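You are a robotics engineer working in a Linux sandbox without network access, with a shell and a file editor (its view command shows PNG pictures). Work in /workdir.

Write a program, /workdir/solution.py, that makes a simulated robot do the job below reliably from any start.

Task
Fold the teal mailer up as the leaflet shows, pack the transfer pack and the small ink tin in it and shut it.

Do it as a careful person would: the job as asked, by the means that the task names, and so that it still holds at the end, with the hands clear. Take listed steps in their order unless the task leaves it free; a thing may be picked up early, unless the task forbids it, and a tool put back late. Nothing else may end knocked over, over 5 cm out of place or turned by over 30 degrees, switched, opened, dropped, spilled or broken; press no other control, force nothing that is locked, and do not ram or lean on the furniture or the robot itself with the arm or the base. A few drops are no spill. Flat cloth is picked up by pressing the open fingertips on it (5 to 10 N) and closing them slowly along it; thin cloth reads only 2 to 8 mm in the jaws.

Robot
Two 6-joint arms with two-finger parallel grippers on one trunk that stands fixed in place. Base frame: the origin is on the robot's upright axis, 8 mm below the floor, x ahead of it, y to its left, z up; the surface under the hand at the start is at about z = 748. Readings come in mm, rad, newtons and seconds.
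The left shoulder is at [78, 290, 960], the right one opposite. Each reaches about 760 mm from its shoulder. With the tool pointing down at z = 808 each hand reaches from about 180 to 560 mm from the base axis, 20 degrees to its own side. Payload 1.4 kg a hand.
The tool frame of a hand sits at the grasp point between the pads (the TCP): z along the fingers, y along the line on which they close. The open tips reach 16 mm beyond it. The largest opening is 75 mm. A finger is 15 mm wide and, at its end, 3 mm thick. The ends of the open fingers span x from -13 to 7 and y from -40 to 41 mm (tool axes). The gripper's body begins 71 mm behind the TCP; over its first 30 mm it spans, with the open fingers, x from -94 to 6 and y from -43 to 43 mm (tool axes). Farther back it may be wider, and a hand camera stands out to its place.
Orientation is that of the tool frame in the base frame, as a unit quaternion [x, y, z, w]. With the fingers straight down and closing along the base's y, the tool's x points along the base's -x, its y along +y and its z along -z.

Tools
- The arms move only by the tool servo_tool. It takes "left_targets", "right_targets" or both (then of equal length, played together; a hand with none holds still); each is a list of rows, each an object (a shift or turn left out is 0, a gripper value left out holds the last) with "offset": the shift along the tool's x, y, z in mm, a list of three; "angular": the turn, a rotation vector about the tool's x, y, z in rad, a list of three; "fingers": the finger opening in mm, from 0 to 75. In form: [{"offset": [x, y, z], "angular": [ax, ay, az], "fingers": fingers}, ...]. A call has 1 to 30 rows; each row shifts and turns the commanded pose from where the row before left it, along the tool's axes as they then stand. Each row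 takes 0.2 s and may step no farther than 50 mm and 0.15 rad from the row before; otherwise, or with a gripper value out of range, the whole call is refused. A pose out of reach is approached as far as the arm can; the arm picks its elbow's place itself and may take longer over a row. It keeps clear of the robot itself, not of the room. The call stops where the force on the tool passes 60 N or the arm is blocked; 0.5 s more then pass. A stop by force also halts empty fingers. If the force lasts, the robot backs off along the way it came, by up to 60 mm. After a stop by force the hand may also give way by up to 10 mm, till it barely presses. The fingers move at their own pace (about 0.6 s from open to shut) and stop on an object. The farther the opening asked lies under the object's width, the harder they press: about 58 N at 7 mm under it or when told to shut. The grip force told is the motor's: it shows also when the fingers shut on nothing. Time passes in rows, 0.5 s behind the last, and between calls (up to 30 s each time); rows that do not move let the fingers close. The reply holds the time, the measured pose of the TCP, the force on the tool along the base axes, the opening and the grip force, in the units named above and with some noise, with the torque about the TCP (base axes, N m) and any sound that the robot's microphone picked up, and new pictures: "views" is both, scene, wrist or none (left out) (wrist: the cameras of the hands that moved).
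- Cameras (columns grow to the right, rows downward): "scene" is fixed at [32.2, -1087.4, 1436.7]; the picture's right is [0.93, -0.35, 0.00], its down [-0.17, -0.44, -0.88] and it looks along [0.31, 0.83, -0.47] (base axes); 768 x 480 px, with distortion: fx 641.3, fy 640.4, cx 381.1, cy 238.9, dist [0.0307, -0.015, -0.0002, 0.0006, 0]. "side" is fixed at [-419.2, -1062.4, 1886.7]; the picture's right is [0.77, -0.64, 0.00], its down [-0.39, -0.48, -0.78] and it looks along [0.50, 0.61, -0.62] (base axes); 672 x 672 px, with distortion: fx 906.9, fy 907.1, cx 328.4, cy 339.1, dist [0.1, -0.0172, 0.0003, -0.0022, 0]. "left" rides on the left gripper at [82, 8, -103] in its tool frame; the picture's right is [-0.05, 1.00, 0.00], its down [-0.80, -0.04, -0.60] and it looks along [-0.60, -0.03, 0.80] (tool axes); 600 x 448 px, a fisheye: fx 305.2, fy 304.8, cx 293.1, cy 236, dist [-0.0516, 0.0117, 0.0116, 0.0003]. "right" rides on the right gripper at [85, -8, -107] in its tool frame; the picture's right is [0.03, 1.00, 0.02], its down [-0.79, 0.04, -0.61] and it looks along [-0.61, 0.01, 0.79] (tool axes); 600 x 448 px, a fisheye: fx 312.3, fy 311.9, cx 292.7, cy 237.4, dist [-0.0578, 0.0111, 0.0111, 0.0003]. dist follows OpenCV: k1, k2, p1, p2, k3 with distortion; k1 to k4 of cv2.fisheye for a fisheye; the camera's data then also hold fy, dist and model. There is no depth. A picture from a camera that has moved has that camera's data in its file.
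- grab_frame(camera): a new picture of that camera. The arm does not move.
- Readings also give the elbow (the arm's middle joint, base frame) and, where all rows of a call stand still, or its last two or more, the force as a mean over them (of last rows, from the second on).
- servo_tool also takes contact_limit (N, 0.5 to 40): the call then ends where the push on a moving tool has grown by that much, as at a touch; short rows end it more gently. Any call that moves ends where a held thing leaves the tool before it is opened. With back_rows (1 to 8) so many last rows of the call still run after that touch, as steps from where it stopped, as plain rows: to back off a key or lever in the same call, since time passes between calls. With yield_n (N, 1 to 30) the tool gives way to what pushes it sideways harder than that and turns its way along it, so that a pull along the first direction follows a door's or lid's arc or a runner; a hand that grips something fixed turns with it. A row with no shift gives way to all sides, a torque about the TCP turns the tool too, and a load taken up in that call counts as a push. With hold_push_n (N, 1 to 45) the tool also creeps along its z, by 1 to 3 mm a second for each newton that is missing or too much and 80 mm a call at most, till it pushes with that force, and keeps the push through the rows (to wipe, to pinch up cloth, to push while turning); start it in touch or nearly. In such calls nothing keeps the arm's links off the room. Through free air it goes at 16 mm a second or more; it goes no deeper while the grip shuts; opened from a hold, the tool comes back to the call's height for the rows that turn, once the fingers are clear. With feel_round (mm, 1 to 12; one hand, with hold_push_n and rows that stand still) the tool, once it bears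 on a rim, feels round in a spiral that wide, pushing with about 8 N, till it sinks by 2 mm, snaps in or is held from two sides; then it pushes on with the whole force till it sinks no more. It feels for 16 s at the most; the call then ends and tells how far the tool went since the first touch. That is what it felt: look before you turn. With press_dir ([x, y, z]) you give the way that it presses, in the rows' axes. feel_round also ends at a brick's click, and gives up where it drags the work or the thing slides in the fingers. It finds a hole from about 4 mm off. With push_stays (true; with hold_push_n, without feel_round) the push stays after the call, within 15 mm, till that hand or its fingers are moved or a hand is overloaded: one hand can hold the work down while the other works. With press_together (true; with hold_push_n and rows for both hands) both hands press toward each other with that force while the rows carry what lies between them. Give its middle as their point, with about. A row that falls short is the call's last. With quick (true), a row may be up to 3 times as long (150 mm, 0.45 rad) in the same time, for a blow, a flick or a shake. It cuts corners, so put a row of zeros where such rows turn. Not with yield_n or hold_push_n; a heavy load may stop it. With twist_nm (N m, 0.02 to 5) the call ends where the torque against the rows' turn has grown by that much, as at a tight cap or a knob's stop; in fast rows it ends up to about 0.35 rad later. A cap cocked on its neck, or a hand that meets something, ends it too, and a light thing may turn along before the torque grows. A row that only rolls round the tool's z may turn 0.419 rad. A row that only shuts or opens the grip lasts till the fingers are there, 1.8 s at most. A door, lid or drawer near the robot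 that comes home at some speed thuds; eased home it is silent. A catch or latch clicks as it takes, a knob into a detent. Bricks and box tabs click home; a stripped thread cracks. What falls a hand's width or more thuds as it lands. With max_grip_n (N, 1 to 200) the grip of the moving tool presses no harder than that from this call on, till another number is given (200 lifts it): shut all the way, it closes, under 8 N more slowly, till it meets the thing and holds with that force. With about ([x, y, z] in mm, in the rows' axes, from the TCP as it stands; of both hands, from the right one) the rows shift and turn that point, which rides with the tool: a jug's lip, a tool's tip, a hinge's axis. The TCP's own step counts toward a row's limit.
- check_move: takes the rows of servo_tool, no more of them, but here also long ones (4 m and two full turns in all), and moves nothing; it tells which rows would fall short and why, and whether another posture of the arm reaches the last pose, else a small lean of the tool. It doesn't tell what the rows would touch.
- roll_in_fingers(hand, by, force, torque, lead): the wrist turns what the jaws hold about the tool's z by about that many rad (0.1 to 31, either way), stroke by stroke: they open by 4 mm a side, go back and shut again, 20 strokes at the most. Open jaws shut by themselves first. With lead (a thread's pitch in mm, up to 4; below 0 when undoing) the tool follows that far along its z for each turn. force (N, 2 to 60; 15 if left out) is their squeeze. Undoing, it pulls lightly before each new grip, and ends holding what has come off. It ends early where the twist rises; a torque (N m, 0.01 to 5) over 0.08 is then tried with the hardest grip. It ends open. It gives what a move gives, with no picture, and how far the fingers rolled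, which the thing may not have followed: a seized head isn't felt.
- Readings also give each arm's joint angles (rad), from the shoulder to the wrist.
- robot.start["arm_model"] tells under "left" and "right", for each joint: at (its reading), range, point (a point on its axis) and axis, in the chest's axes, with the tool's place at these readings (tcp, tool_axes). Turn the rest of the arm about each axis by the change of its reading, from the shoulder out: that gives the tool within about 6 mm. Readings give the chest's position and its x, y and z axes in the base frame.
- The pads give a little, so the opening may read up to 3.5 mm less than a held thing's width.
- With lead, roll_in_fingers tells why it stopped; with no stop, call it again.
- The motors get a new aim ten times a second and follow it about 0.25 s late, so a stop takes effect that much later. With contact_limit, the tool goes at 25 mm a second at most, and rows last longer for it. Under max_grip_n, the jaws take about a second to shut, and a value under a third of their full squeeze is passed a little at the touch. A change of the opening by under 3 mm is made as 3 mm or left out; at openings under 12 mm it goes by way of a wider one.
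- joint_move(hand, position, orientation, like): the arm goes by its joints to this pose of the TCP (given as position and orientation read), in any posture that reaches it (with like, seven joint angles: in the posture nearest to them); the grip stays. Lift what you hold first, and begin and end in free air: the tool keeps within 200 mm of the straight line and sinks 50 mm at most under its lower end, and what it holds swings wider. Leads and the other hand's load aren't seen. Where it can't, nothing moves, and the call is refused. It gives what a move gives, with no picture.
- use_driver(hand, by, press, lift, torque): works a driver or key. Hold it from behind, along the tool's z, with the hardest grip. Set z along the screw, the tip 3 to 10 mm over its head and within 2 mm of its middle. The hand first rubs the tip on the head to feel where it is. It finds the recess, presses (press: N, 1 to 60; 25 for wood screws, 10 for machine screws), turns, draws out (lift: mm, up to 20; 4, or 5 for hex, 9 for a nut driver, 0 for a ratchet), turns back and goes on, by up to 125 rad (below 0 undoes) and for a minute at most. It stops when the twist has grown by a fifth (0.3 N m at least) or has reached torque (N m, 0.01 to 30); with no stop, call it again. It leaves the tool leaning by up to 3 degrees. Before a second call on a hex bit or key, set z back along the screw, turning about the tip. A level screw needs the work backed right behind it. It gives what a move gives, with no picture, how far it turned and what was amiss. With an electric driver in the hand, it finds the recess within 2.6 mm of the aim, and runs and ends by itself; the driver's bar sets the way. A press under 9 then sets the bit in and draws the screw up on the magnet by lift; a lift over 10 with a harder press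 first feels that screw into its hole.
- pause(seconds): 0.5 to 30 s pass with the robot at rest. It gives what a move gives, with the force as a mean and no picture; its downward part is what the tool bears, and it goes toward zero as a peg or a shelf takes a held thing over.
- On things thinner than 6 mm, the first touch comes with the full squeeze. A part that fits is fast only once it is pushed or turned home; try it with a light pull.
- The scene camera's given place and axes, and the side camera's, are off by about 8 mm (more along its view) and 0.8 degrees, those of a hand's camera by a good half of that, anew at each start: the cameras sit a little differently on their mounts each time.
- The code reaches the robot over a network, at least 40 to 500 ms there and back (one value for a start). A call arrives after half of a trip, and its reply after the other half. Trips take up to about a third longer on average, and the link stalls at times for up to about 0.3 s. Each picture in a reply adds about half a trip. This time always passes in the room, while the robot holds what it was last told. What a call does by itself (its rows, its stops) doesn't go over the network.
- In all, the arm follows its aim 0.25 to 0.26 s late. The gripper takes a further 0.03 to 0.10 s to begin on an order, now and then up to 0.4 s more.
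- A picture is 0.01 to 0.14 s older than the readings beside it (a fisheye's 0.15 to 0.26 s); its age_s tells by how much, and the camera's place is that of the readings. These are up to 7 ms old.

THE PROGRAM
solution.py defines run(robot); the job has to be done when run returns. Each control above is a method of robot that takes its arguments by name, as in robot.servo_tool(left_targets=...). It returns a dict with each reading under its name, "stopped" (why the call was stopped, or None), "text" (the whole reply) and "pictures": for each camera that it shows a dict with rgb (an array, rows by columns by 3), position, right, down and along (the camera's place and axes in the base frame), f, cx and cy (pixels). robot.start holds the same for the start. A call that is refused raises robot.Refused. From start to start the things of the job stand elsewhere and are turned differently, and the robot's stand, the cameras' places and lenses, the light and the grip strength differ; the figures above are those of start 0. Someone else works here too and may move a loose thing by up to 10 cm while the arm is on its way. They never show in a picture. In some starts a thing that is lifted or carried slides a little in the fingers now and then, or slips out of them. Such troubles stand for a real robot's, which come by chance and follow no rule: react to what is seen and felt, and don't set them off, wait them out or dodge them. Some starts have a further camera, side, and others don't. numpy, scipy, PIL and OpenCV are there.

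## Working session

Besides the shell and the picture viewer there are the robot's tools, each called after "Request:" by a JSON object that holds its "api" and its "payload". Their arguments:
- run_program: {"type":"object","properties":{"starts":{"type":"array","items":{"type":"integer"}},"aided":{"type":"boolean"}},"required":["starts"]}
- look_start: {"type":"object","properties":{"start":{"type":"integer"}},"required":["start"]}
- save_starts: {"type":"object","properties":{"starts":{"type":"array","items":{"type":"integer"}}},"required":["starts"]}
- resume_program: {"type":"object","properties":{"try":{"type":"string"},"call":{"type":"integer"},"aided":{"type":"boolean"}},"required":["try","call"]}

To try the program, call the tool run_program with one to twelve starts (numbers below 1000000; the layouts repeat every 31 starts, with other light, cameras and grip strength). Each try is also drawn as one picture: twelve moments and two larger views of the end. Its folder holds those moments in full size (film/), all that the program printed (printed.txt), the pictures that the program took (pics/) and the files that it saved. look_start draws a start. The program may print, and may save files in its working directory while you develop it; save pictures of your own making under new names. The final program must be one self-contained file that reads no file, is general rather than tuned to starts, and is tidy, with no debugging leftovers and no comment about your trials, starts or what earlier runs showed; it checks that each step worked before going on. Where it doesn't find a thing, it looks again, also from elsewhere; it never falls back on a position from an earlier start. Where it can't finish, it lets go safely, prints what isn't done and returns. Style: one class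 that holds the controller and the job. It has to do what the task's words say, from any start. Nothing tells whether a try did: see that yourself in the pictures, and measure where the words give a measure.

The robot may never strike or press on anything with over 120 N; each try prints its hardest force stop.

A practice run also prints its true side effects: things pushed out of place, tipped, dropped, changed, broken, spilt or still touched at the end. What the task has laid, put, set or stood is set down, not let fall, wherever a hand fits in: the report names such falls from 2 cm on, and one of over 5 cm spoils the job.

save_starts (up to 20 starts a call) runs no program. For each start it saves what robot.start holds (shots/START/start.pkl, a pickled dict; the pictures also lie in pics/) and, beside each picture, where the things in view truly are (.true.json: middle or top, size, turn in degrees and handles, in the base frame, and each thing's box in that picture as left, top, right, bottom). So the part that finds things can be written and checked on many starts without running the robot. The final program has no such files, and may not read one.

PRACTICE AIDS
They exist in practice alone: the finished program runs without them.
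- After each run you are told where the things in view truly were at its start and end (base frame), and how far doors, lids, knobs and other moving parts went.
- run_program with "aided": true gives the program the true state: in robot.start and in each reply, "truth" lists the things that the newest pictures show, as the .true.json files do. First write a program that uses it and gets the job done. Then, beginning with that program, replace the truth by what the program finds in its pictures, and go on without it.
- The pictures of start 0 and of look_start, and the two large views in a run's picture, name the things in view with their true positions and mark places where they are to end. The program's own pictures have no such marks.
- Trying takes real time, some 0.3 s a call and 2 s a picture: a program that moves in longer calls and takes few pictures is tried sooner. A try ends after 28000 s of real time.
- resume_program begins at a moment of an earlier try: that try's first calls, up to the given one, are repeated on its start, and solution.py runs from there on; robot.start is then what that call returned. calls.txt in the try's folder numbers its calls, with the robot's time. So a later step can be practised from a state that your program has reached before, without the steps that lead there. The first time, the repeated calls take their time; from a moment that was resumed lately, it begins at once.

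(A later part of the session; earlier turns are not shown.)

```bash
cd /workdir && ls && wc -l src/*.py && cat dev/mk.sh && cat dev/ed.py
```

```text
L
S
dev
pics
runs
shots
solution.py
src
start0
v
  267 src/p1_geometry.py
  311 src/p20_vision.py
  102 src/p21_tracking.py
   83 src/p22_strokes.py
  228 src/p3_motion.py
  139 src/p4_seeing.py
  210 src/p5_placing.py
  368 src/p6_folding.py
  131 src/p7_job.py
 1839 total
#!/bin/bash
cd /workdir; cat src/p*.py > dev/core.py
import glob
def sub(old,new,count=1):
    hits=[p for p in glob.glob('/workdir/src/p*.py')+['/workdir/dev/lab.py'] if old in open(p).read()]
    assert len(hits)==1,(hits,old[:60]); t=open(hits[0]).read(); assert count==0 or t.count(old)==count,(t.count(old),old[:60]); open(hits[0],'w').write(t.replace(old,new))
def method(new):
    """replace a function or method of the same name"""
    import re
    new=new.strip('\n')+'\n'; head=re.match(r'( *)def (\w+)\(',new); ind=head[1]
    pat=re.compile(r'^'+ind+r'def '+head[2]+r'\(.*?\n(?=\n+ {0,%d}\S|\Z)'%len(ind),re.S|re.M)
    hits=[p for p in glob.glob('/workdir/src/p*.py') if pat.search(open(p).read())]; assert len(hits)==1,(hits,head[2])
    t=open(hits[0]).read(); open(hits[0],'w').write(pat.sub(lambda m:new,t,1))
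```

```bash
cd /workdir && cat src/p6_folding.py
```

```text
    # ---------------------------------------------------------- bending card

    def hold(self, hand, spot, tool):
        """Presses the mailer on the table at a spot, and has the other hand's camera measure it there."""
        down, before = self.stance(hand, (*spot, 3), tool, push=-UP), self.floor
        self.go(hand, raised(down, 75), raised(down, 12), slack=40)
        self.go(hand, pushing(down, 0), pushing(down, 20), step=12)
        self.look(OTHER[hand])
        if apart(before, self.floor) > 18:
            raise RuntimeError("the mailer has moved")

    def pinch(self, hand, stance, approach=60, grip=200):
        """Brings the open fingers to a stance along their length, and shuts them on the card between them."""
        shut = stance._replace(opening=0)
        self.go(hand, drawn_back(stance, approach), slack=30)
        self.go(hand, stance, stance._replace(opening=12), *[shut] * (3 if grip == 200 else 6), max_grip_n=grip)
        if not 1 < self.width(hand) < 15:
            raise RuntimeError("the fingers didn't catch the card")

    def let_go(self):
        for hand in HANDS:
            if self.goal[hand].opening == 0 and self.width(hand) > 1:
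                self.withdraw(hand)
            elif self.goal[hand].push.any():
                self.go(hand, pushing(self.goal[hand], 0), raised(self.goal[hand], 75), slack=60)

    def shortfall(self, hand):
        """The force that it takes to keep the fingertips as far from their goal as they are."""
        tip, points, axes = forward(self.chain[hand], self.aimed[hand])
        lever = np.cross(axes, tip[:3, 3] - points)
        return np.linalg.solve(lever.T @ (lever / STIFFNESS[:, None]), (self.goal[hand].pose - self.tip(hand))[:3, 3])

    def braced(self, hand, stances, step=14):
        """Moves a hand while the other, if it is pressing the mailer down, pushes back against it."""
        held = self.goal[OTHER[hand]]
        counter = [held._replace(push=np.r_[-0.7 * s.push[:2], held.push[2]]) for s in stances]
        self.move({hand: stances, **({OTHER[hand]: counter} if held.push[2] < 0 else {})}, step)

    def bend(self, hand, stance_at, stages, force=2.5, most=20.0):
        """Pushes a panel along a path, stage by stage, learning from the hand's lag how hard to push.

        The path's stances carry the direction of the push.
        """
        for a, b in zip(stages, stages[1:]):
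            self.braced(hand, [pushing(stance_at(angle), force) for angle in ((a + b) / 2, b)])
            force = np.clip(force + self.shortfall(hand) @ stance_at(b).push + 0.7, 1, most)

    def unbend(self, hand, stance_at, start, end):
        """Goes back along the path with the panel as it springs back."""
        force = np.linalg.norm(self.goal[hand].push)
        self.braced(hand, [pushing(stance_at(start + share * (end - start)), force * max(0, 0.8 - share))
                           for share in np.linspace(0.2, 1, 5)], 20)

    def pry(self, hand, edge_at, top, lean=8, grab=7.5):
        """Lifts a flat panel by one fingertip against its edge, far enough for its crease to keep a set."""
        def at(angle, out=0, rise=0, inward=0, down=0):
            point = edge_at(angle) + (out, 0, rise - 1.2)
            return self.stance(hand, point, rot([0, 5 * DEG, 0]) @ aim(-90, lean, -90), 60, -1, (-inward, 0, -down))

        self.travel(hand, at(0, 4, 30))
        self.go(hand, at(0, 4, 3), at(0, 4, down=2), step=10)
        stages = ((0, grab / 3, 2), (0, grab / 1.5, 2), (0, grab, 2), (0, grab, 1), (0.16, grab, 0), (0.33, 1.3 + 0.7 * grab, -1),
                  (0.6, 1.8 + 0.44 * grab, 0), (1, 2.1 + 0.2 * grab, 2), (1, 2.5, 2), (0.6, 0, 0))
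        self.braced(hand, [at(share * top, 0, 0, inward, down) for share, inward, down in stages] + [at(0.45 * top, 12)])

    def behind(self, hand, on_flap, lean, angle, out=0, ramp=0):
        """The stance whose outer finger pushes a flap inward. on_flap(back from its edge, z, angle) is a point on the flap."""
        over, past = np.interp(angle, (70, 95), (0, 1)), max(angle - 90, 0) * DEG
        point = (1 - over) * (on_flap(0, -2, angle) + (out - 0.35 * ramp, 0, -14)) + over * on_flap(14, -4, angle)
        tool = rot([0, (np.interp(angle, (90, 150), (10, 22)) + ramp) * DEG, 0]) @ aim(-90, lean, -90)
        return self.stance(hand, point, tool, np.interp(angle, (70, 130), (70, 25)), -1, (-np.cos(past), 0, -np.sin(past)))

    def turn_over(self, hand, stance_at, start, top):
        """Pushes a flap inward from one angle to another, and lets it spring back."""
        self.bend(hand, stance_at, [start] + [a for a in (50, 85, 120, 150, 177) if start < a < top] + [top], force=1.5)
        self.unbend(hand, stance_at, top, top / 3)
        self.go(hand, raised(stance_at(top / 3), 50))

    def crease(self, hand, flap):
        """Folds a wing or a back ear of the flat blank right over, so that it springs back to upright."""
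        def on_flap(back, z, angle):
            return placed(f"right {flap}", (edge - back, y, z), {f"right {flap}": angle})

        def at(angle, out=0):
            return self.behind(hand, on_flap, lean, angle, out)

        edge, y, lean, grab, spot, tool = {"wing": (146.5, 196, 35, 9.5, (55, 160), aim(-60, 34, -35)),
                                           "back ear": (157, 88, 14, 7.5, (40, 66), aim(-80, 24, -25))}[flap]
        self.hold(OTHER[hand], spot, tool)
        low = min(self.angles[f"{hand} {flap}"] - 8, 60)
        if low < 13:
            self.pry(hand, lambda angle: on_flap(0, 0, angle), 75, lean, grab)
            low = 17
        else:
            self.travel(hand, raised(at(low, 12), 50))
        self.go(hand, pushing(at(low + 3, 12), 0), pushing(at(low), 0))
        self.turn_over(hand, at, low, 178)
        self.angles[f"{hand} {flap}"] = 90.0

    def lift_front(self, hand):
        """Raises the front wall a little by its ear."""
        ear = "right front ear"

        def at(angle, opening=0, out=0, bent=48):
            tool = rot([-angle * DEG, 0, 0]) @ rot([0, 42 * DEG, 0]) @ aim(-90, 12, -90)
            return self.stance(hand, placed(ear, (135 + out, -90, 0), {"front": angle, ear: bent}), tool, opening)

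        self.hold(OTHER[hand], (20, -10), aim(-90, 25, 0))
        if self.angles[f"{hand} front ear"] < 24:
            self.pry(hand, lambda angle: placed(ear, (157, -86, 0), {ear: angle}), 75)
        self.go(hand, at(0, 40, 35, 40), at(0, 40, 0, 40), at(0, 8), at(0), at(0), at(0))
        if self.width(hand) < 1:
            raise RuntimeError("the front wall's ear wasn't caught")
        self.go(hand, *[at(angle) for angle in (18, 36, 53, 53, 53, 40, 25)], at(25, 20), at(25, 20, 50))
        self.angles.update({"front": 25.0, f"{hand} front ear": 32.0})

    def push_front(self, hand, top):
        """Pushes the front wall inward to an angle."""
        def at(angle, out=0):
            over, past = np.interp(angle, (70, 95), (0, 1)), max(angle - 90, 0) * DEG
            point = ((1 - over) * (placed("front", (22, -124.4, -2), {"front": angle}) - (0, out, 14))
                     + over * placed("front", (22, -111, -4), {"front": angle}))
            tool = rot([np.interp(angle, (90, 150), (10, 22)) * DEG, 0, 0]) @ aim(0, 42, 0)
            return self.stance(hand, point, tool, np.interp(angle, (70, 130), (70, 25)), 1, (0, np.cos(past), -np.sin(past)))

        start = min(self.angles["front"] - 2, 66)
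        self.go(hand, raised(at(start, 12), 70), pushing(at(start, 12), 0))
        self.bend(hand, at, [start - 7] + [a for a in (45, 65, 85, 105, 125, 145, 162, 177) if start < a < top] + [top])
        self.unbend(hand, at, top, 0.4 * top)
        self.go(hand, raised(at(0.4 * top, 5), 70))
        self.angles["front"] = 0.5 * top

    def front_ear(self, hand, wall, ear, opening=0, roll=0, lean=8):
        """The stance that pinches a front ear from its top edge."""
        point = placed("right front ear", (141, -95, 0), {"front": wall, "right front ear": ear})
        return self.stance(hand, point, rot([(90 - wall) * DEG, 0, 0]) @ aim(ear + roll, lean, ear), opening)

    def flatten_ear(self, hand):
        """Straightens the ear by which the front wall was lifted; bent inward, it would prop the wall up."""
        wall, ear = self.angles["front"], self.angles[f"{hand} front ear"]
        end = -min(1.2 * ear + 8, 42)
        way = [*np.linspace((wall, ear), (88, 10), 4), *np.linspace((88, 0), (88, end), 4), (88, end), (88, -5), (70, -2), (wall, 0)]
        self.pinch(hand, self.front_ear(hand, wall, ear, 46), 42)
        self.go(hand, *[self.front_ear(hand, *angles) for angles in way])
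        self.withdraw(hand, 45)
        self.angles[f"{hand} front ear"] = 0.0

    def raise_front(self, hand):
        """Folds the front wall right over, so that it springs back to upright. That bends its ears outward."""
        parts = ["front", f"{hand} front ear"]
        self.hold(OTHER[hand], (35, 25), aim(-70, 36, -5))
        if self.angles["front"] < 38:
            self.push_front(hand, 95)
            self.look(hand, at=parts)
        if self.angles[f"{hand} front ear"] > 7:
            self.flatten_ear(hand)
            self.look(hand, at=parts)
        self.push_front(hand, 178)
        self.angles.update({f"{side} front ear": -36.0 for side in HANDS})

    def turn_ear(self, hand):
        """Turns a front ear inward on the standing wall, pinched from above. The wrist needs two goes for all the way."""
        def at(angle, opening=0):
            return self.front_ear(hand, wall, angle, opening, -180 * (end > 90), 0)

        self.hold(OTHER[hand], (52, 25), aim(-80, 34, -5))
        wall, ear = self.angles["front"], self.angles[f"{hand} front ear"]
        start, end = (max(ear, -45), 43) if ear < -6 else (max(ear, 18), 162)
        rest = 0.56 * end - 6
        self.pinch(hand, at(start, 46))
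        self.go(hand, *[at(angle) for angle in np.linspace(start, end, 8)], at(end), at(end))
        self.go(hand, *[at(angle) for angle in np.linspace(end, rest, 5)], at(rest, 20), raised(at(rest, 20), 60))
        self.angles[f"{hand} front ear"] = rest

    def back_ear(self, hand, angle, lean, opening=0, out=0, press=0):
        """The stance that pinches an upright back ear, with the back wall at an angle."""
        tool = aim(-90, lean, -90)
        point = placed("right back ear", (124, 94, 0), {"back": angle, "right back ear": 90}) - out * tool[:, 2]
        return self.stance(hand, point, tool, opening, push=-press * UP)

    def lay_lid_back(self, hand, end):
        """Bends the lid back on the held back wall, which takes the wings out of the hands' way."""
        def at(angle, force=0):
            tilt = (self.angles["back"] + angle) * DEG
            point = placed("lid", (15, 205, 3), {"back": self.angles["back"], "lid": angle})
            return self.stance(hand, point, aim(-85, 38, -70), push=(0, force * np.sin(tilt), -force * np.cos(tilt)))

        start, clear = self.angles["lid"], self.stance(hand, (50, 30, 135), aim(-85, 38, -70))
        if start > end / 2 + 5:
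            self.go(hand, clear, at(start + 12))
            self.go(hand, at(start - 23, 2.5), at(end, 3.5), at(end, 3.5), at(end / 2), step=14)
            self.angles["lid"] = end / 2
            self.go(hand, clear)

    def raise_back(self, hand):
        """Raises the back wall by its ears, hand over hand. The given hand is left holding it upright."""
        first, start = OTHER[hand], self.angles["back"] - self.angles["floor"]
        half = max(start, 44)
        if start < half:
            self.move({first: [self.back_ear(first, start, 8, 50, 70)], hand: [self.back_ear(hand, half, 25, 0, 90)]}, slack=40)
            self.pinch(first, self.back_ear(first, start, 8, 50))
            self.go(first, *[self.back_ear(first, a, 8 + a - start, press=4) for a in np.linspace(start, half, 4)])
            self.angles.update(floor=0.0, back=half)
            self.lay_lid_back(hand, -56)
        self.pinch(hand, self.back_ear(hand, half, half - 41, 50), 70)
        if start < half:
            lean = 8 + half - start
            self.go(first, *[self.back_ear(first, half, lean, opening) for opening in (0, 40)], self.back_ear(first, half, min(lean, 35), 40, 100))
        self.go(hand, *[self.back_ear(hand, a, a - 41, press=a / 5 - 3) for a in np.linspace(half, 91, 5)])
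        self.angles.update(floor=0.0, back=88.0)
        self.lay_lid_back(first, -75)

    def lift_side(self, hand, tipping):
        """Gets a finger under a flat side's edge while the other hand tips the box by some degrees, and pushes the side up."""
        def on_flap(back, z, angle):
            return placed("right inner", (234 - back, 8, z), {"right outer": angle / 2, "right top": angle / 4, "right inner": angle / 4})

        def at(angle, out=0):
            return self.behind(hand, on_flap, 25, angle, out, np.interp(angle, (30, 70), (20, 0)))

        holder = OTHER[hand]
        held = self.goal[holder]
        self.travel(hand, raised(at(15, 26), 60))
        self.go(hand, pushing(at(15, 26), 0))
        self.go(holder, self.swung(holder, (103, 0, 0), (0, tipping, 0)))
        self.go(hand, pushing(at(15), 0), at(17), step=12)
        self.move({holder: [held], hand: [pushing(at(30), 1.5)]}, 8)
        self.turn_over(hand, at, 30, 135)
        self.angles.update(zip(FOLD_CHOICES[f"{hand} wall"][0], (44.0, 2.0, 2.0)))

    def roll_side(self, hand):
        """Rolls a side wall over the ears with the open fingers astride it, squeezes it, and presses its tabs home with the palm."""
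        def at(x, z, lean, opening, inward=0, down=0):
            deep = np.interp(z, (17, 44), (1, 0)) * (x < 120)
            tool = rot([0, lean * DEG, 0]) @ aim(-90, 38 + 8 * deep, -90)
            return self.stance(hand, (x, 28 * deep - 6, z), tool, opening, -1, (-inward, 0, -down))

        tall = np.interp(self.angles[f"{hand} top"] + self.angles[f"{hand} inner"], (12, 50), (20, 0))
        self.go(hand, raised(at(270, 22, 40, 50), 78), at(270, 22 + tall, 40, 50))
        self.braced(hand, [at(215, 28 + tall, 40, 50), at(170, 42 + tall, 40, 56, 1.5), at(130, 44 + tall, 40, 62, 3, 1),
                           at(106, 48, 40, 62, 5, 3)])
        self.braced(hand, [at(106, 45, 20, 60, 4, 3.5), at(106, 43, 5, 53, 3, 3.5), at(107, 36, 0, 44, 3, 3),
                           at(108, 28, -2, 35, 2, 2), at(108, 17, -4, 30, 1, 1.5)], 6)
        self.braced(hand, [at(108, 15, -4, 30, 1, 1), at(105, 15, -4, 12)] + [at(101, 15, -4, 0)] * 4, 8)
        if self.width(hand) < 14:
            self.go(hand, *[at(100, 12, 0, 0, 0, down) for down in [3] + [22] * 8], max_grip_n=6)
            self.go(hand, *[at(109, 12, 0, 18, 0, 22)] * 4)
        self.withdraw(hand)
        self.angles.update(self.squared(hand))

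    def squared(self, hand):
        """The creases that a locked side wall holds, and their angles."""
        return dict.fromkeys(["front", "back"] + [f"{hand} {part}" for part in ("outer", "top", "inner", "front ear", "back ear")], 89.6)

    def press_side(self, hand, force):
        """Presses a rolled side wall home from above."""
        top = self.stance(hand, (100, -8, WALL + 3), aim(0), 44, push=-UP)
        self.go(hand, raised(top, 35), raised(top, 8))
        self.go(hand, pushing(top, 0), pushing(top, force), pushing(top, force), pushing(top, 0), raised(top, 35), step=12)

    def on_wall(self, hand, opening=0, tilt=0, press=0):
        """The stance that pinches a rolled side wall. Tilted inward, it keeps the box's far side down."""
        return self.stance(hand, (100, -5, 30), rot([0, -tilt * DEG, 0]) @ aim(-90, 20, -90), opening, push=-press * UP)

    def rolled(self, hand):
        outer, top, inner = (self.angles[name] for name in FOLD_CHOICES[f"{hand} wall"][0])
        return outer > 76 and top + inner > 140

    def fold_side(self, hand):
        """Rolls a side wall over the ears till its tabs click, while the other hand holds the box."""
        holder, presses = OTHER[hand], 0
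        by_wall = f"{holder} outer" in self.locked
        if by_wall:
            self.pinch(holder, self.on_wall(holder, 44), grip=25)
            self.go(holder, self.on_wall(holder, 0, 3, 12))
        else:
            self.raise_back(holder)
        self.clicks = 0
        for go in range(7):
            self.look(hand, at=[f"{hand} wall"])
            if self.rolled(hand) and presses >= (1 if self.clicks >= 2 else 2):
                self.angles.update(self.squared(hand))
                return self.locked.update(self.squared(hand))
            if self.angles["back"] < 89:
                self.go(holder, self.swung(holder, PANELS["back"][1], (min(91 - self.angles["back"], 7), 0, 0)))
                self.angles["back"] = 90.0
            if self.rolled(hand):
                self.press_side(hand, 22 + 10 * presses)
                presses += 1
            elif np.dot([self.angles[name] for name in FOLD_CHOICES[f"{hand} wall"][0]], (1, 0.5, 0.5)) < 30:
                self.lift_side(hand, 5 + 3 * by_wall + go)
            else:
                self.roll_side(hand)
        raise RuntimeError(f"the {hand} wall didn't lock")

    def withdraw(self, hand, by=90):
        """Opens the fingers and draws them back along their length."""
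        eased, opening = pushing(self.goal[hand], 0), min(75, self.width(hand) + 21)
        self.go(hand, eased)
        self.goal[hand] = eased._replace(opening=self.width(hand))
        self.go(hand, *[eased._replace(opening=opening)] * 2, Stance(eased.pose @ shift(-0.15 * by, 0, -by), opening, eased.push),
                slack=40, max_grip_n=200)

    # ---------------------------------------------------------- shutting

    def on_wing(self, hand, lid, lean, opening=0, out=0, press=0):
        tool = aim(-90, lean, -90)
        point = placed("right wing", (126, 200, 0), {"back": 90, "lid": lid, "right wing": 90}) - out * tool[:, 2]
        return self.stance(hand, point, tool, opening, push=-press * UP)

    def on_tuck(self, hand, lid, tuck, opening=0, out=0):
        point = placed("tuck", (25, 262 + out, 0), {"back": 90, "lid": lid, "tuck": tuck})
        return self.stance(hand, point, rot([(lid + tuck) * DEG, 0, 0]) @ aim(0, 22, 0), opening)

    def astride(self, hand, lid, tuck, opening, force=0, slant=0):
        """Open fingers over the tuck flap's crease. The near tip pushes on the flap, square or at a slant."""
        point = placed("tuck", (20, 287, -2), {"back": 90, "lid": lid, "tuck": tuck})
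        tool = rot([max(0, lid - 29) * DEG, 0, 0]) @ aim(0, 36, 0)
        return self.stance(hand, point - 4 * tool[:, 2], tool, opening, 1, rot([(lid + tuck - slant) * DEG, 0, 0]) @ (0, -force, 0))

    def steady(self, hand):
        """Holds the box down by the top of a side wall, leaning out of the lid's way."""
        top = self.stance(hand, (101, -25, WALL + 4), rot([0, 30 * DEG, 0]) @ aim(-90, 15, -90), push=-UP)
        self.go(hand, moved(raised(top, 60), 35 * SIDE[hand] * self.floor[:3, 0]), raised(top, 10))
        self.go(hand, pushing(top, 0), pushing(top, 16), step=12)

    def crease_tuck(self, hand):
        """Bends the tuck flap, pinched by one hand, after the other has brought the lid up by its wing."""
        def wing(lid, *more, **named):
            return self.on_wing(helper, lid, 15 + lid - min(start, -30), *more, **named)

        helper, start, tuck = OTHER[hand], self.angles["lid"], self.angles["tuck"]
        self.pinch(helper, wing(start, 50))
        self.go(helper, *[wing(lid, press=4) for lid in np.linspace(start, 28, 6)], wing(16, press=2), slack=40)
        self.angles.update(back=90, lid=14)
        self.go(hand, self.stance(hand, (150, 20, 250), aim(0, 32, 0), 50), slack=60)
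        self.pinch(hand, self.on_tuck(hand, 14, tuck, 50))
        self.withdraw(helper, 50)
        self.steady(helper)
        self.go(hand, *[self.on_tuck(hand, *angles) for angles in ((12, 20), (6, 45), (0, 70), (-20, 100), (-50, 135), (-50, 135),
                                                                   (-25, 100), (0, 78), (14, 70), (3, 67))], slack=25)
        self.angles.update(lid=3, tuck=66)
        free = self.on_tuck(hand, 3, 67, 30, 55)
        self.go(hand, self.on_tuck(hand, 3, 67, 30), free, raised(free, 45), slack=25)

    def tuck_in(self, hand):
        """Folds the tuck flap right under between the open fingers, and swings it down behind the front wall."""
        def at(*more):
            return self.astride(hand, *more)

        self.go(hand, drawn_back(at(self.angles["lid"], self.angles["tuck"], 72), 45), slack=60)
        self.measure([hand], ["lid"])
        lid, tuck = self.angles["lid"], self.angles["tuck"]
        lids = np.minimum(lid + np.array([12, 22, 26, 28]), max(lid, 50))
        self.go(hand, drawn_back(at(lid, tuck, 72), 12), at(lid, tuck, 72), at(lids[0], tuck + 6, 72, 0.8), at(lids[1], tuck + 20, 72, 2),
                at(lids[2], 105, 64, 3.2), at(lids[3], 120, 47, 3.5, 25), at(lids[3], 120, 47, 3, 45), step=10)
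        self.bend(hand, lambda angle: at(angle, 120, 47, 1, 80), np.linspace(lids[3], 71, 5), most=7)

    def press_lid(self, hand):
        """Presses the lid down with the far fingertip, while the near one lets the tuck flap go."""
        def at(lid, lean, opening, down=0):
            tool = rot([lean * DEG, 0, 0]) @ aim(0, 30, 0)
            return self.stance(hand, placed("lid", (20, 205, -2), {"back": 90, "lid": lid}) - 3 * tool[:, 2], tool, opening, -1, -down * UP)

        self.go(hand, at(72, 35, 64, 3), at(74, 15, 64, 3), at(80, 5, 64, 3), *[at(90, 5, 64, down) for down in (4, 8, 12, 12, 0)], step=10)
        self.angles.update(lid=90, tuck=90)
        self.go(hand, raised(at(90, 5, 64), 50), raised(at(90, 5, 75), 170), step=25)
```

```bash
cd /workdir && cat src/p3_motion.py
```

```text
# ------------------------------------------------------------------ the job

Stance = namedtuple("Stance", "pose opening push")    # the fingertips' pose, the gap between them, their force
SIDE = {"left": -1, "right": 1}
OTHER = {"left": "right", "right": "left"}
MOST_STRAIN = 0.155                                   # rad that a joint's aim may lie beyond its place
TABLE_Z, TABLE_Z_SPREAD = 742.0, 8.0
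WORK_X = 394.0                                        # how far ahead of the robot the mailer is handiest
LEEWAY = 17.0                                         # how far it may stray from there
THING_GRIP = 14.0
UPRIGHT = 73.0                                        # degrees from which a flap or wall counts as standing
TRIES = 5
# Where the cameras look from: the left hand's turn, the right hand's, and their roll.
LOOKOUTS = ((45, 45, 0), (5, 5, 0), (-45, -45, 0), (20, 20, -85), (20, 20, 0), (72, -15, 0), (20, -70, 0), (-70, 20, 0), (-15, 72, 0))
FRONT = flat_pose(0, 0, 0, -90)                       # the base frame, turned like the mailer at work


def pushing(stance, factor):
    return stance._replace(push=factor * stance.push)


def raised(stance, height):
    return Stance(shift(z=height) @ stance.pose, stance.opening, np.zeros(3))


def drawn_back(stance, by):
    return Stance(stance.pose @ shift(z=-by), stance.opening, np.zeros(3))


def moved(stance, by):
    return stance._replace(pose=shift(*by) @ stance.pose)


def unpack(hand, stance):
    """A stance as numbers to go straight between: place, lean, the camera's heading, opening, push."""
    across = np.cross(-UP, stance.pose[:3, 2])
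    lean = unit(across) * np.arctan2(np.linalg.norm(across), -stance.pose[2, 2])
    home = -140 * SIDE[hand]
    side = home + wrap(yaw_of(rot(-lean) @ stance.pose[:3, :3]) - home)
    return np.r_[stance.pose[:3, 3], lean, side, stance.opening, stance.push]


class MailerJob:
    """Drives both arms and does the job. A step that goes wrong raises RuntimeError."""

    def __init__(self, robot):
        self.robot = robot
        self.reply = robot.start
        self.chain = {hand: arm_chain(robot.start, hand) for hand in HANDS}
        self.errors = {hand: ERROR_MEAN.copy() for hand in HANDS}
        self.mount = {hand: inv(self.read_pose(hand)) @ camera_pose(robot.start["pictures"][hand]) for hand in HANDS}
        self.droop = {hand: np.zeros(6) for hand in HANDS}
        self.command, self.aimed, self.lag, self.goal = {}, {}, {}, {}
        for hand in HANDS:
            self.take_over(hand)
        self.failures = (RuntimeError, robot.Refused)
        self.views, self.sightings, self.placements, self.things = [], [], [], {}
        self.floor = self.target = self.ground = self.room = self.source = None
        self.angles, self.clicks, self.leeway, self.locked, self.packed = dict(FLAT), 0, LEEWAY, set(), set()

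    # ---------------------------------------------------------- moving

    def read_pose(self, hand):
        turn = Rotation.from_quat(self.reply[f"{hand}_orientation"]).as_matrix()
        return pose(turn, self.reply[f"{hand}_position"]) @ TIP

    def joints(self, hand):
        free = {**self.chain[hand], "range": self.chain[hand]["range"] + (-1, 1)}
        return inverse(free, self.read_pose(hand), np.array(self.reply[f"{hand}_joint angles"])[JOINTS])[0]

    def tip(self, hand):
        return true_tip(self.chain[hand], self.errors[hand], self.joints(hand))

    def width(self, hand):
        return self.reply[f"{hand}_gripper_width"]

    def take_over(self, hand):
        """Goes on from where the arm has got to."""
        self.command[hand], self.aimed[hand], self.lag[hand] = self.read_pose(hand), self.joints(hand), np.zeros(6)
        self.goal[hand] = Stance(self.tip(hand), self.width(hand), np.zeros(3))

    def stance(self, hand, point, tool, opening=0, finger=0, push=(0, 0, 0), frame=None):
        """A stance given for the right hand in the mailer's frame; the left hand gets its mirror image.

        With finger (1 or -1, along the tool's y) the point is that finger's tip, else the middle.
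        """
        mirror = (self.floor if frame is None else frame) @ np.diag([SIDE[hand], 1, 1, 1])
        local = pose(tool, point) @ shift(y=-finger * opening / 2)
        return Stance(mirror @ local @ np.diag([1, SIDE[hand], 1, 1]), opening, mirror[:3, :3] @ push)

    def swung(self, hand, point, turn):
        """A hand's present stance, turned about a point by a rotation vector in degrees; both as for the right hand."""
        mirror, goal = self.floor @ np.diag([SIDE[hand], 1, 1, 1]) @ shift(*point), self.goal[hand]
        return goal._replace(pose=mirror @ pose(rot(np.multiply(turn, DEG)), (0, 0, 0)) @ inv(mirror) @ goal.pose)

    def solve(self, hand, target, q):
        """The motor angles near q that truly put the fingertips at a pose, and by how much they miss it."""
        chain, errors = self.chain[hand], self.errors[hand]
        error = joint_error(chain, errors, q)
        links, miss = inverse({**chain, "range": chain["range"] + error[:, None]}, inv(twist(errors[10:16])) @ target, q + error)
        return links - joint_error(chain, errors, links - joint_error(chain, errors, links)), miss

    def homeward(self, hand, point):
        """The heading from a point to a hand's shoulder, and how far that is."""
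        x, y, _ = self.chain[hand]["point"][0] - point
        return np.arctan2(y, x) / DEG, np.hypot(x, y)

    def easy_posture(self, hand, stance):
        """Joint angles well within their ranges, with the arm turned toward a stance."""
        chain, home = self.chain[hand], self.homeward(hand, stance.pose[:3, 3])[0]
        easy = pose(aim(home, 15, home), chain["point"][0] * (1, 1, 0) - 380 * heading(home) + 880 * UP)
        return inverse(chain, easy, chain["at"], 60)[0]

    def plan(self, hand, stances, slack, bearing):
        """For each stance a servo row, allowing for the joints' friction and softness, and the arm's state after it."""
        chain, q, lag, command = self.chain[hand], self.aimed[hand], self.lag[hand], self.command[hand]
        (_, opening, push), rows = self.goal[hand], []
        for stance, following in zip(stances, stances[1:] + stances[-1:]):
            before, (q, miss) = q, self.solve(hand, stance.pose, q)
            if miss > slack:
                raise RuntimeError(f"the {hand} hand can't reach {stance.pose[:3, 3].round()}")
            tip, points, axes = forward(chain, q)
            give = np.cross(axes, apply(tip, (0, 0, -bearing)) - points) / STIFFNESS[:, None]
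            lag = np.clip(lag + 2 * (q - before) + 0.5 * give @ (stance.push - push), -FRICTION_LAG, FRICTION_LAG)
            strain = give @ stance.push
            while np.abs(strain).max() > (0.05 if meets_trunk(chain, q + strain) else MOST_STRAIN):
                strain *= 0.97
            step = TIP @ inv(command) @ forward(chain, q + lag + strain + self.droop[hand])[0] @ inv(TIP)
            step = blend(np.eye(4), step, 1 / max(1, np.linalg.norm(step[:3, 3]) / 49, np.linalg.norm(rotvec(step)) / 0.148))
            command, push = command @ inv(TIP) @ step @ TIP, stance.push
            row, change = {"offset": step[:3, 3].tolist(), "angular": rotvec(step).tolist()}, abs(stance.opening - opening)
            if change >= 4 or (change > 0.5 and following.opening == stance.opening):
                opening = row["fingers"] = float(np.clip(stance.opening, 0, 75))
            rows.append((row, (q, lag, command, stance)))
        return rows

    def play(self, plans, options):
        """Sends the hands' planned rows. Returns how many of them were run and, if not all, why."""
        done, trouble, count = 0, "", max(map(len, plans.values()))
        while done < count and not trouble:
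            targets = {f"{hand}_targets": [row for row, _ in plan[done:done + 30]] for hand, plan in plans.items()}
            self.reply = self.robot.servo_tool(**targets, **options)
            self.clicks += str(self.reply.get("heard")).count("click")
            trouble = self.reply["stopped"] or "; ".join(f"{key}: {why}" for key, why in self.reply.items() if "out of reach" in key)
            last = re.search(r"row (\d+)", trouble)
            done = min(count, done + (int(last[1]) if last else 30))
            for hand, plan in plans.items():
                self.aimed[hand], self.lag[hand], self.command[hand], self.goal[hand] = plan[done - 1][1]
        return done, trouble

    def move(self, paths, step=35, sliding=3, slack=5, bearing=0, **options):
        """Takes one or both hands through their stances, together and on straight lines.

        sliding: how often to go on when the robot stops because card has slid between the fingers;
        slack: by how much the arm may fall short of a pose; bearing: how far behind the fingertips the hand pushes.
        """
        dense = {hand: [self.goal[hand]] for hand in paths}
        for k in range(max(map(len, paths.values()))):
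            legs = {hand: (dense[hand][-1], path[min(k, len(path) - 1)]) for hand, path in paths.items()}
            ends = {hand: [unpack(hand, stance) for stance in leg] for hand, leg in legs.items()}
            count = 1 + int(max(max(np.linalg.norm(d[:3]) / step, (np.linalg.norm(d[3:6]) + abs(d[6]) * DEG) / 0.125,
                                    abs(d[7]) / min(step, 20), np.linalg.norm(d[8:]) / 3)
                                for d in (b - a for a, b in ends.values())))
            for hand, (a, b) in ends.items():
                dense[hand] += [Stance(pose(rot(x[3:6]) @ aim(x[6]), x[:3]), x[7], x[8:])
                                for x in np.linspace(a, b, count + 1)[1:-1]] + [legs[hand][1]]
        done, trouble = self.play({hand: self.plan(hand, stances[1:], slack, bearing) for hand, stances in dense.items()}, options)
        if self.reply["stopped"] and trouble:
            rest = {hand: dense[hand][done:] if hand in paths else [self.goal[hand]] for hand in HANDS}
            for hand in HANDS:
                self.take_over(hand)
            if sliding and "left the tool" in trouble:
                return self.move(rest, step, sliding - 1, slack, bearing)
        elif trouble:
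            for hand in paths:
                self.command[hand] = self.read_pose(hand) @ inv(forward(self.chain[hand], self.aimed[hand])[0]) @ self.command[hand]
            if all(float(mm) < 10 and float(rad) < 0.1 for mm, rad in re.findall(r"by ([\d.]+) mm and ([\d.]+) rad", trouble)):
                return self.move({hand: stances[done + 1:] for hand, stances in dense.items()}, step, sliding, slack, bearing)
        if trouble:
            raise RuntimeError(f"a move was cut short ({trouble})")

    def go(self, hand, *stances, **options):
        self.move({hand: stances}, **options)

    def jump(self, hand, stance):
        """Goes to a stance in free air by the joints, which also makes the commanded pose known exactly."""
        q = self.solve(hand, stance.pose, self.easy_posture(hand, stance))[0]
        command = forward(self.chain[hand], q)[0]
        self.reply = self.robot.joint_move(hand=hand, position=(command @ inv(TIP))[:3, 3].tolist(),
                                           orientation=Rotation.from_matrix(command[:3, :3]).as_quat().tolist())
        self.aimed[hand], self.lag[hand], self.command[hand] = q, np.zeros(6), command
        self.goal[hand] = stance._replace(opening=self.goal[hand].opening)

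    def lookout(self, hand, turn=25, roll=0):
        """High over the table, by so many degrees toward the other hand, looking away from the shoulder or aside."""
        point = np.array([300, 60, 1000]) + 260 * heading(90 + turn)
        return self.stance(hand, point, aim(turn + roll - 90, 12, turn - 90), frame=FRONT)

    def travel(self, hand, stance):
        """Goes to a stance in free air by a way that stays high till the hand is nearly over it."""
        home, reach = self.homeward(hand, stance.pose[:3, 3])
        over = max(0, reach - 440) * heading(home) + np.clip((self.goal[hand].pose - stance.pose)[2, 3], 0, 120) * UP
        self.go(hand, *[moved(stance, over)][:int(over[2] > 20)], stance, step=36, slack=120)

    def park(self, hand):
        self.go(hand, self.lookout(hand, 0), slack=80)

    def release(self):
        """Eases off, lets go, and lifts both hands clear of everything, from wherever they have got to."""
        with suppress(*self.failures):
            self.move({hand: [Stance(self.tip(hand), self.goal[hand].opening, np.zeros(3))] for hand in HANDS}, slack=200)
        if self.source:
            with suppress(*self.failures):
                self.put_back()
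        for hand in sorted(HANDS, key=lambda h: -self.goal[h].pose[2, 3]):
            self.goal[hand] = self.goal[hand]._replace(opening=self.width(hand))
            opened = self.goal[hand]._replace(opening=min(75, self.width(hand) + 24))
            back = drawn_back(opened, 45)
            with suppress(*self.failures):
                self.move({hand: [opened, opened, back, raised(back, max(0, 990 - back.pose[2, 3]))]}, 25, slack=200, max_grip_n=200)
            with suppress(*self.failures):
                self.jump(hand, self.lookout(hand, 10))

    def recover(self, trouble):
        print(f"Trying again: {trouble}.")
        self.release()
```

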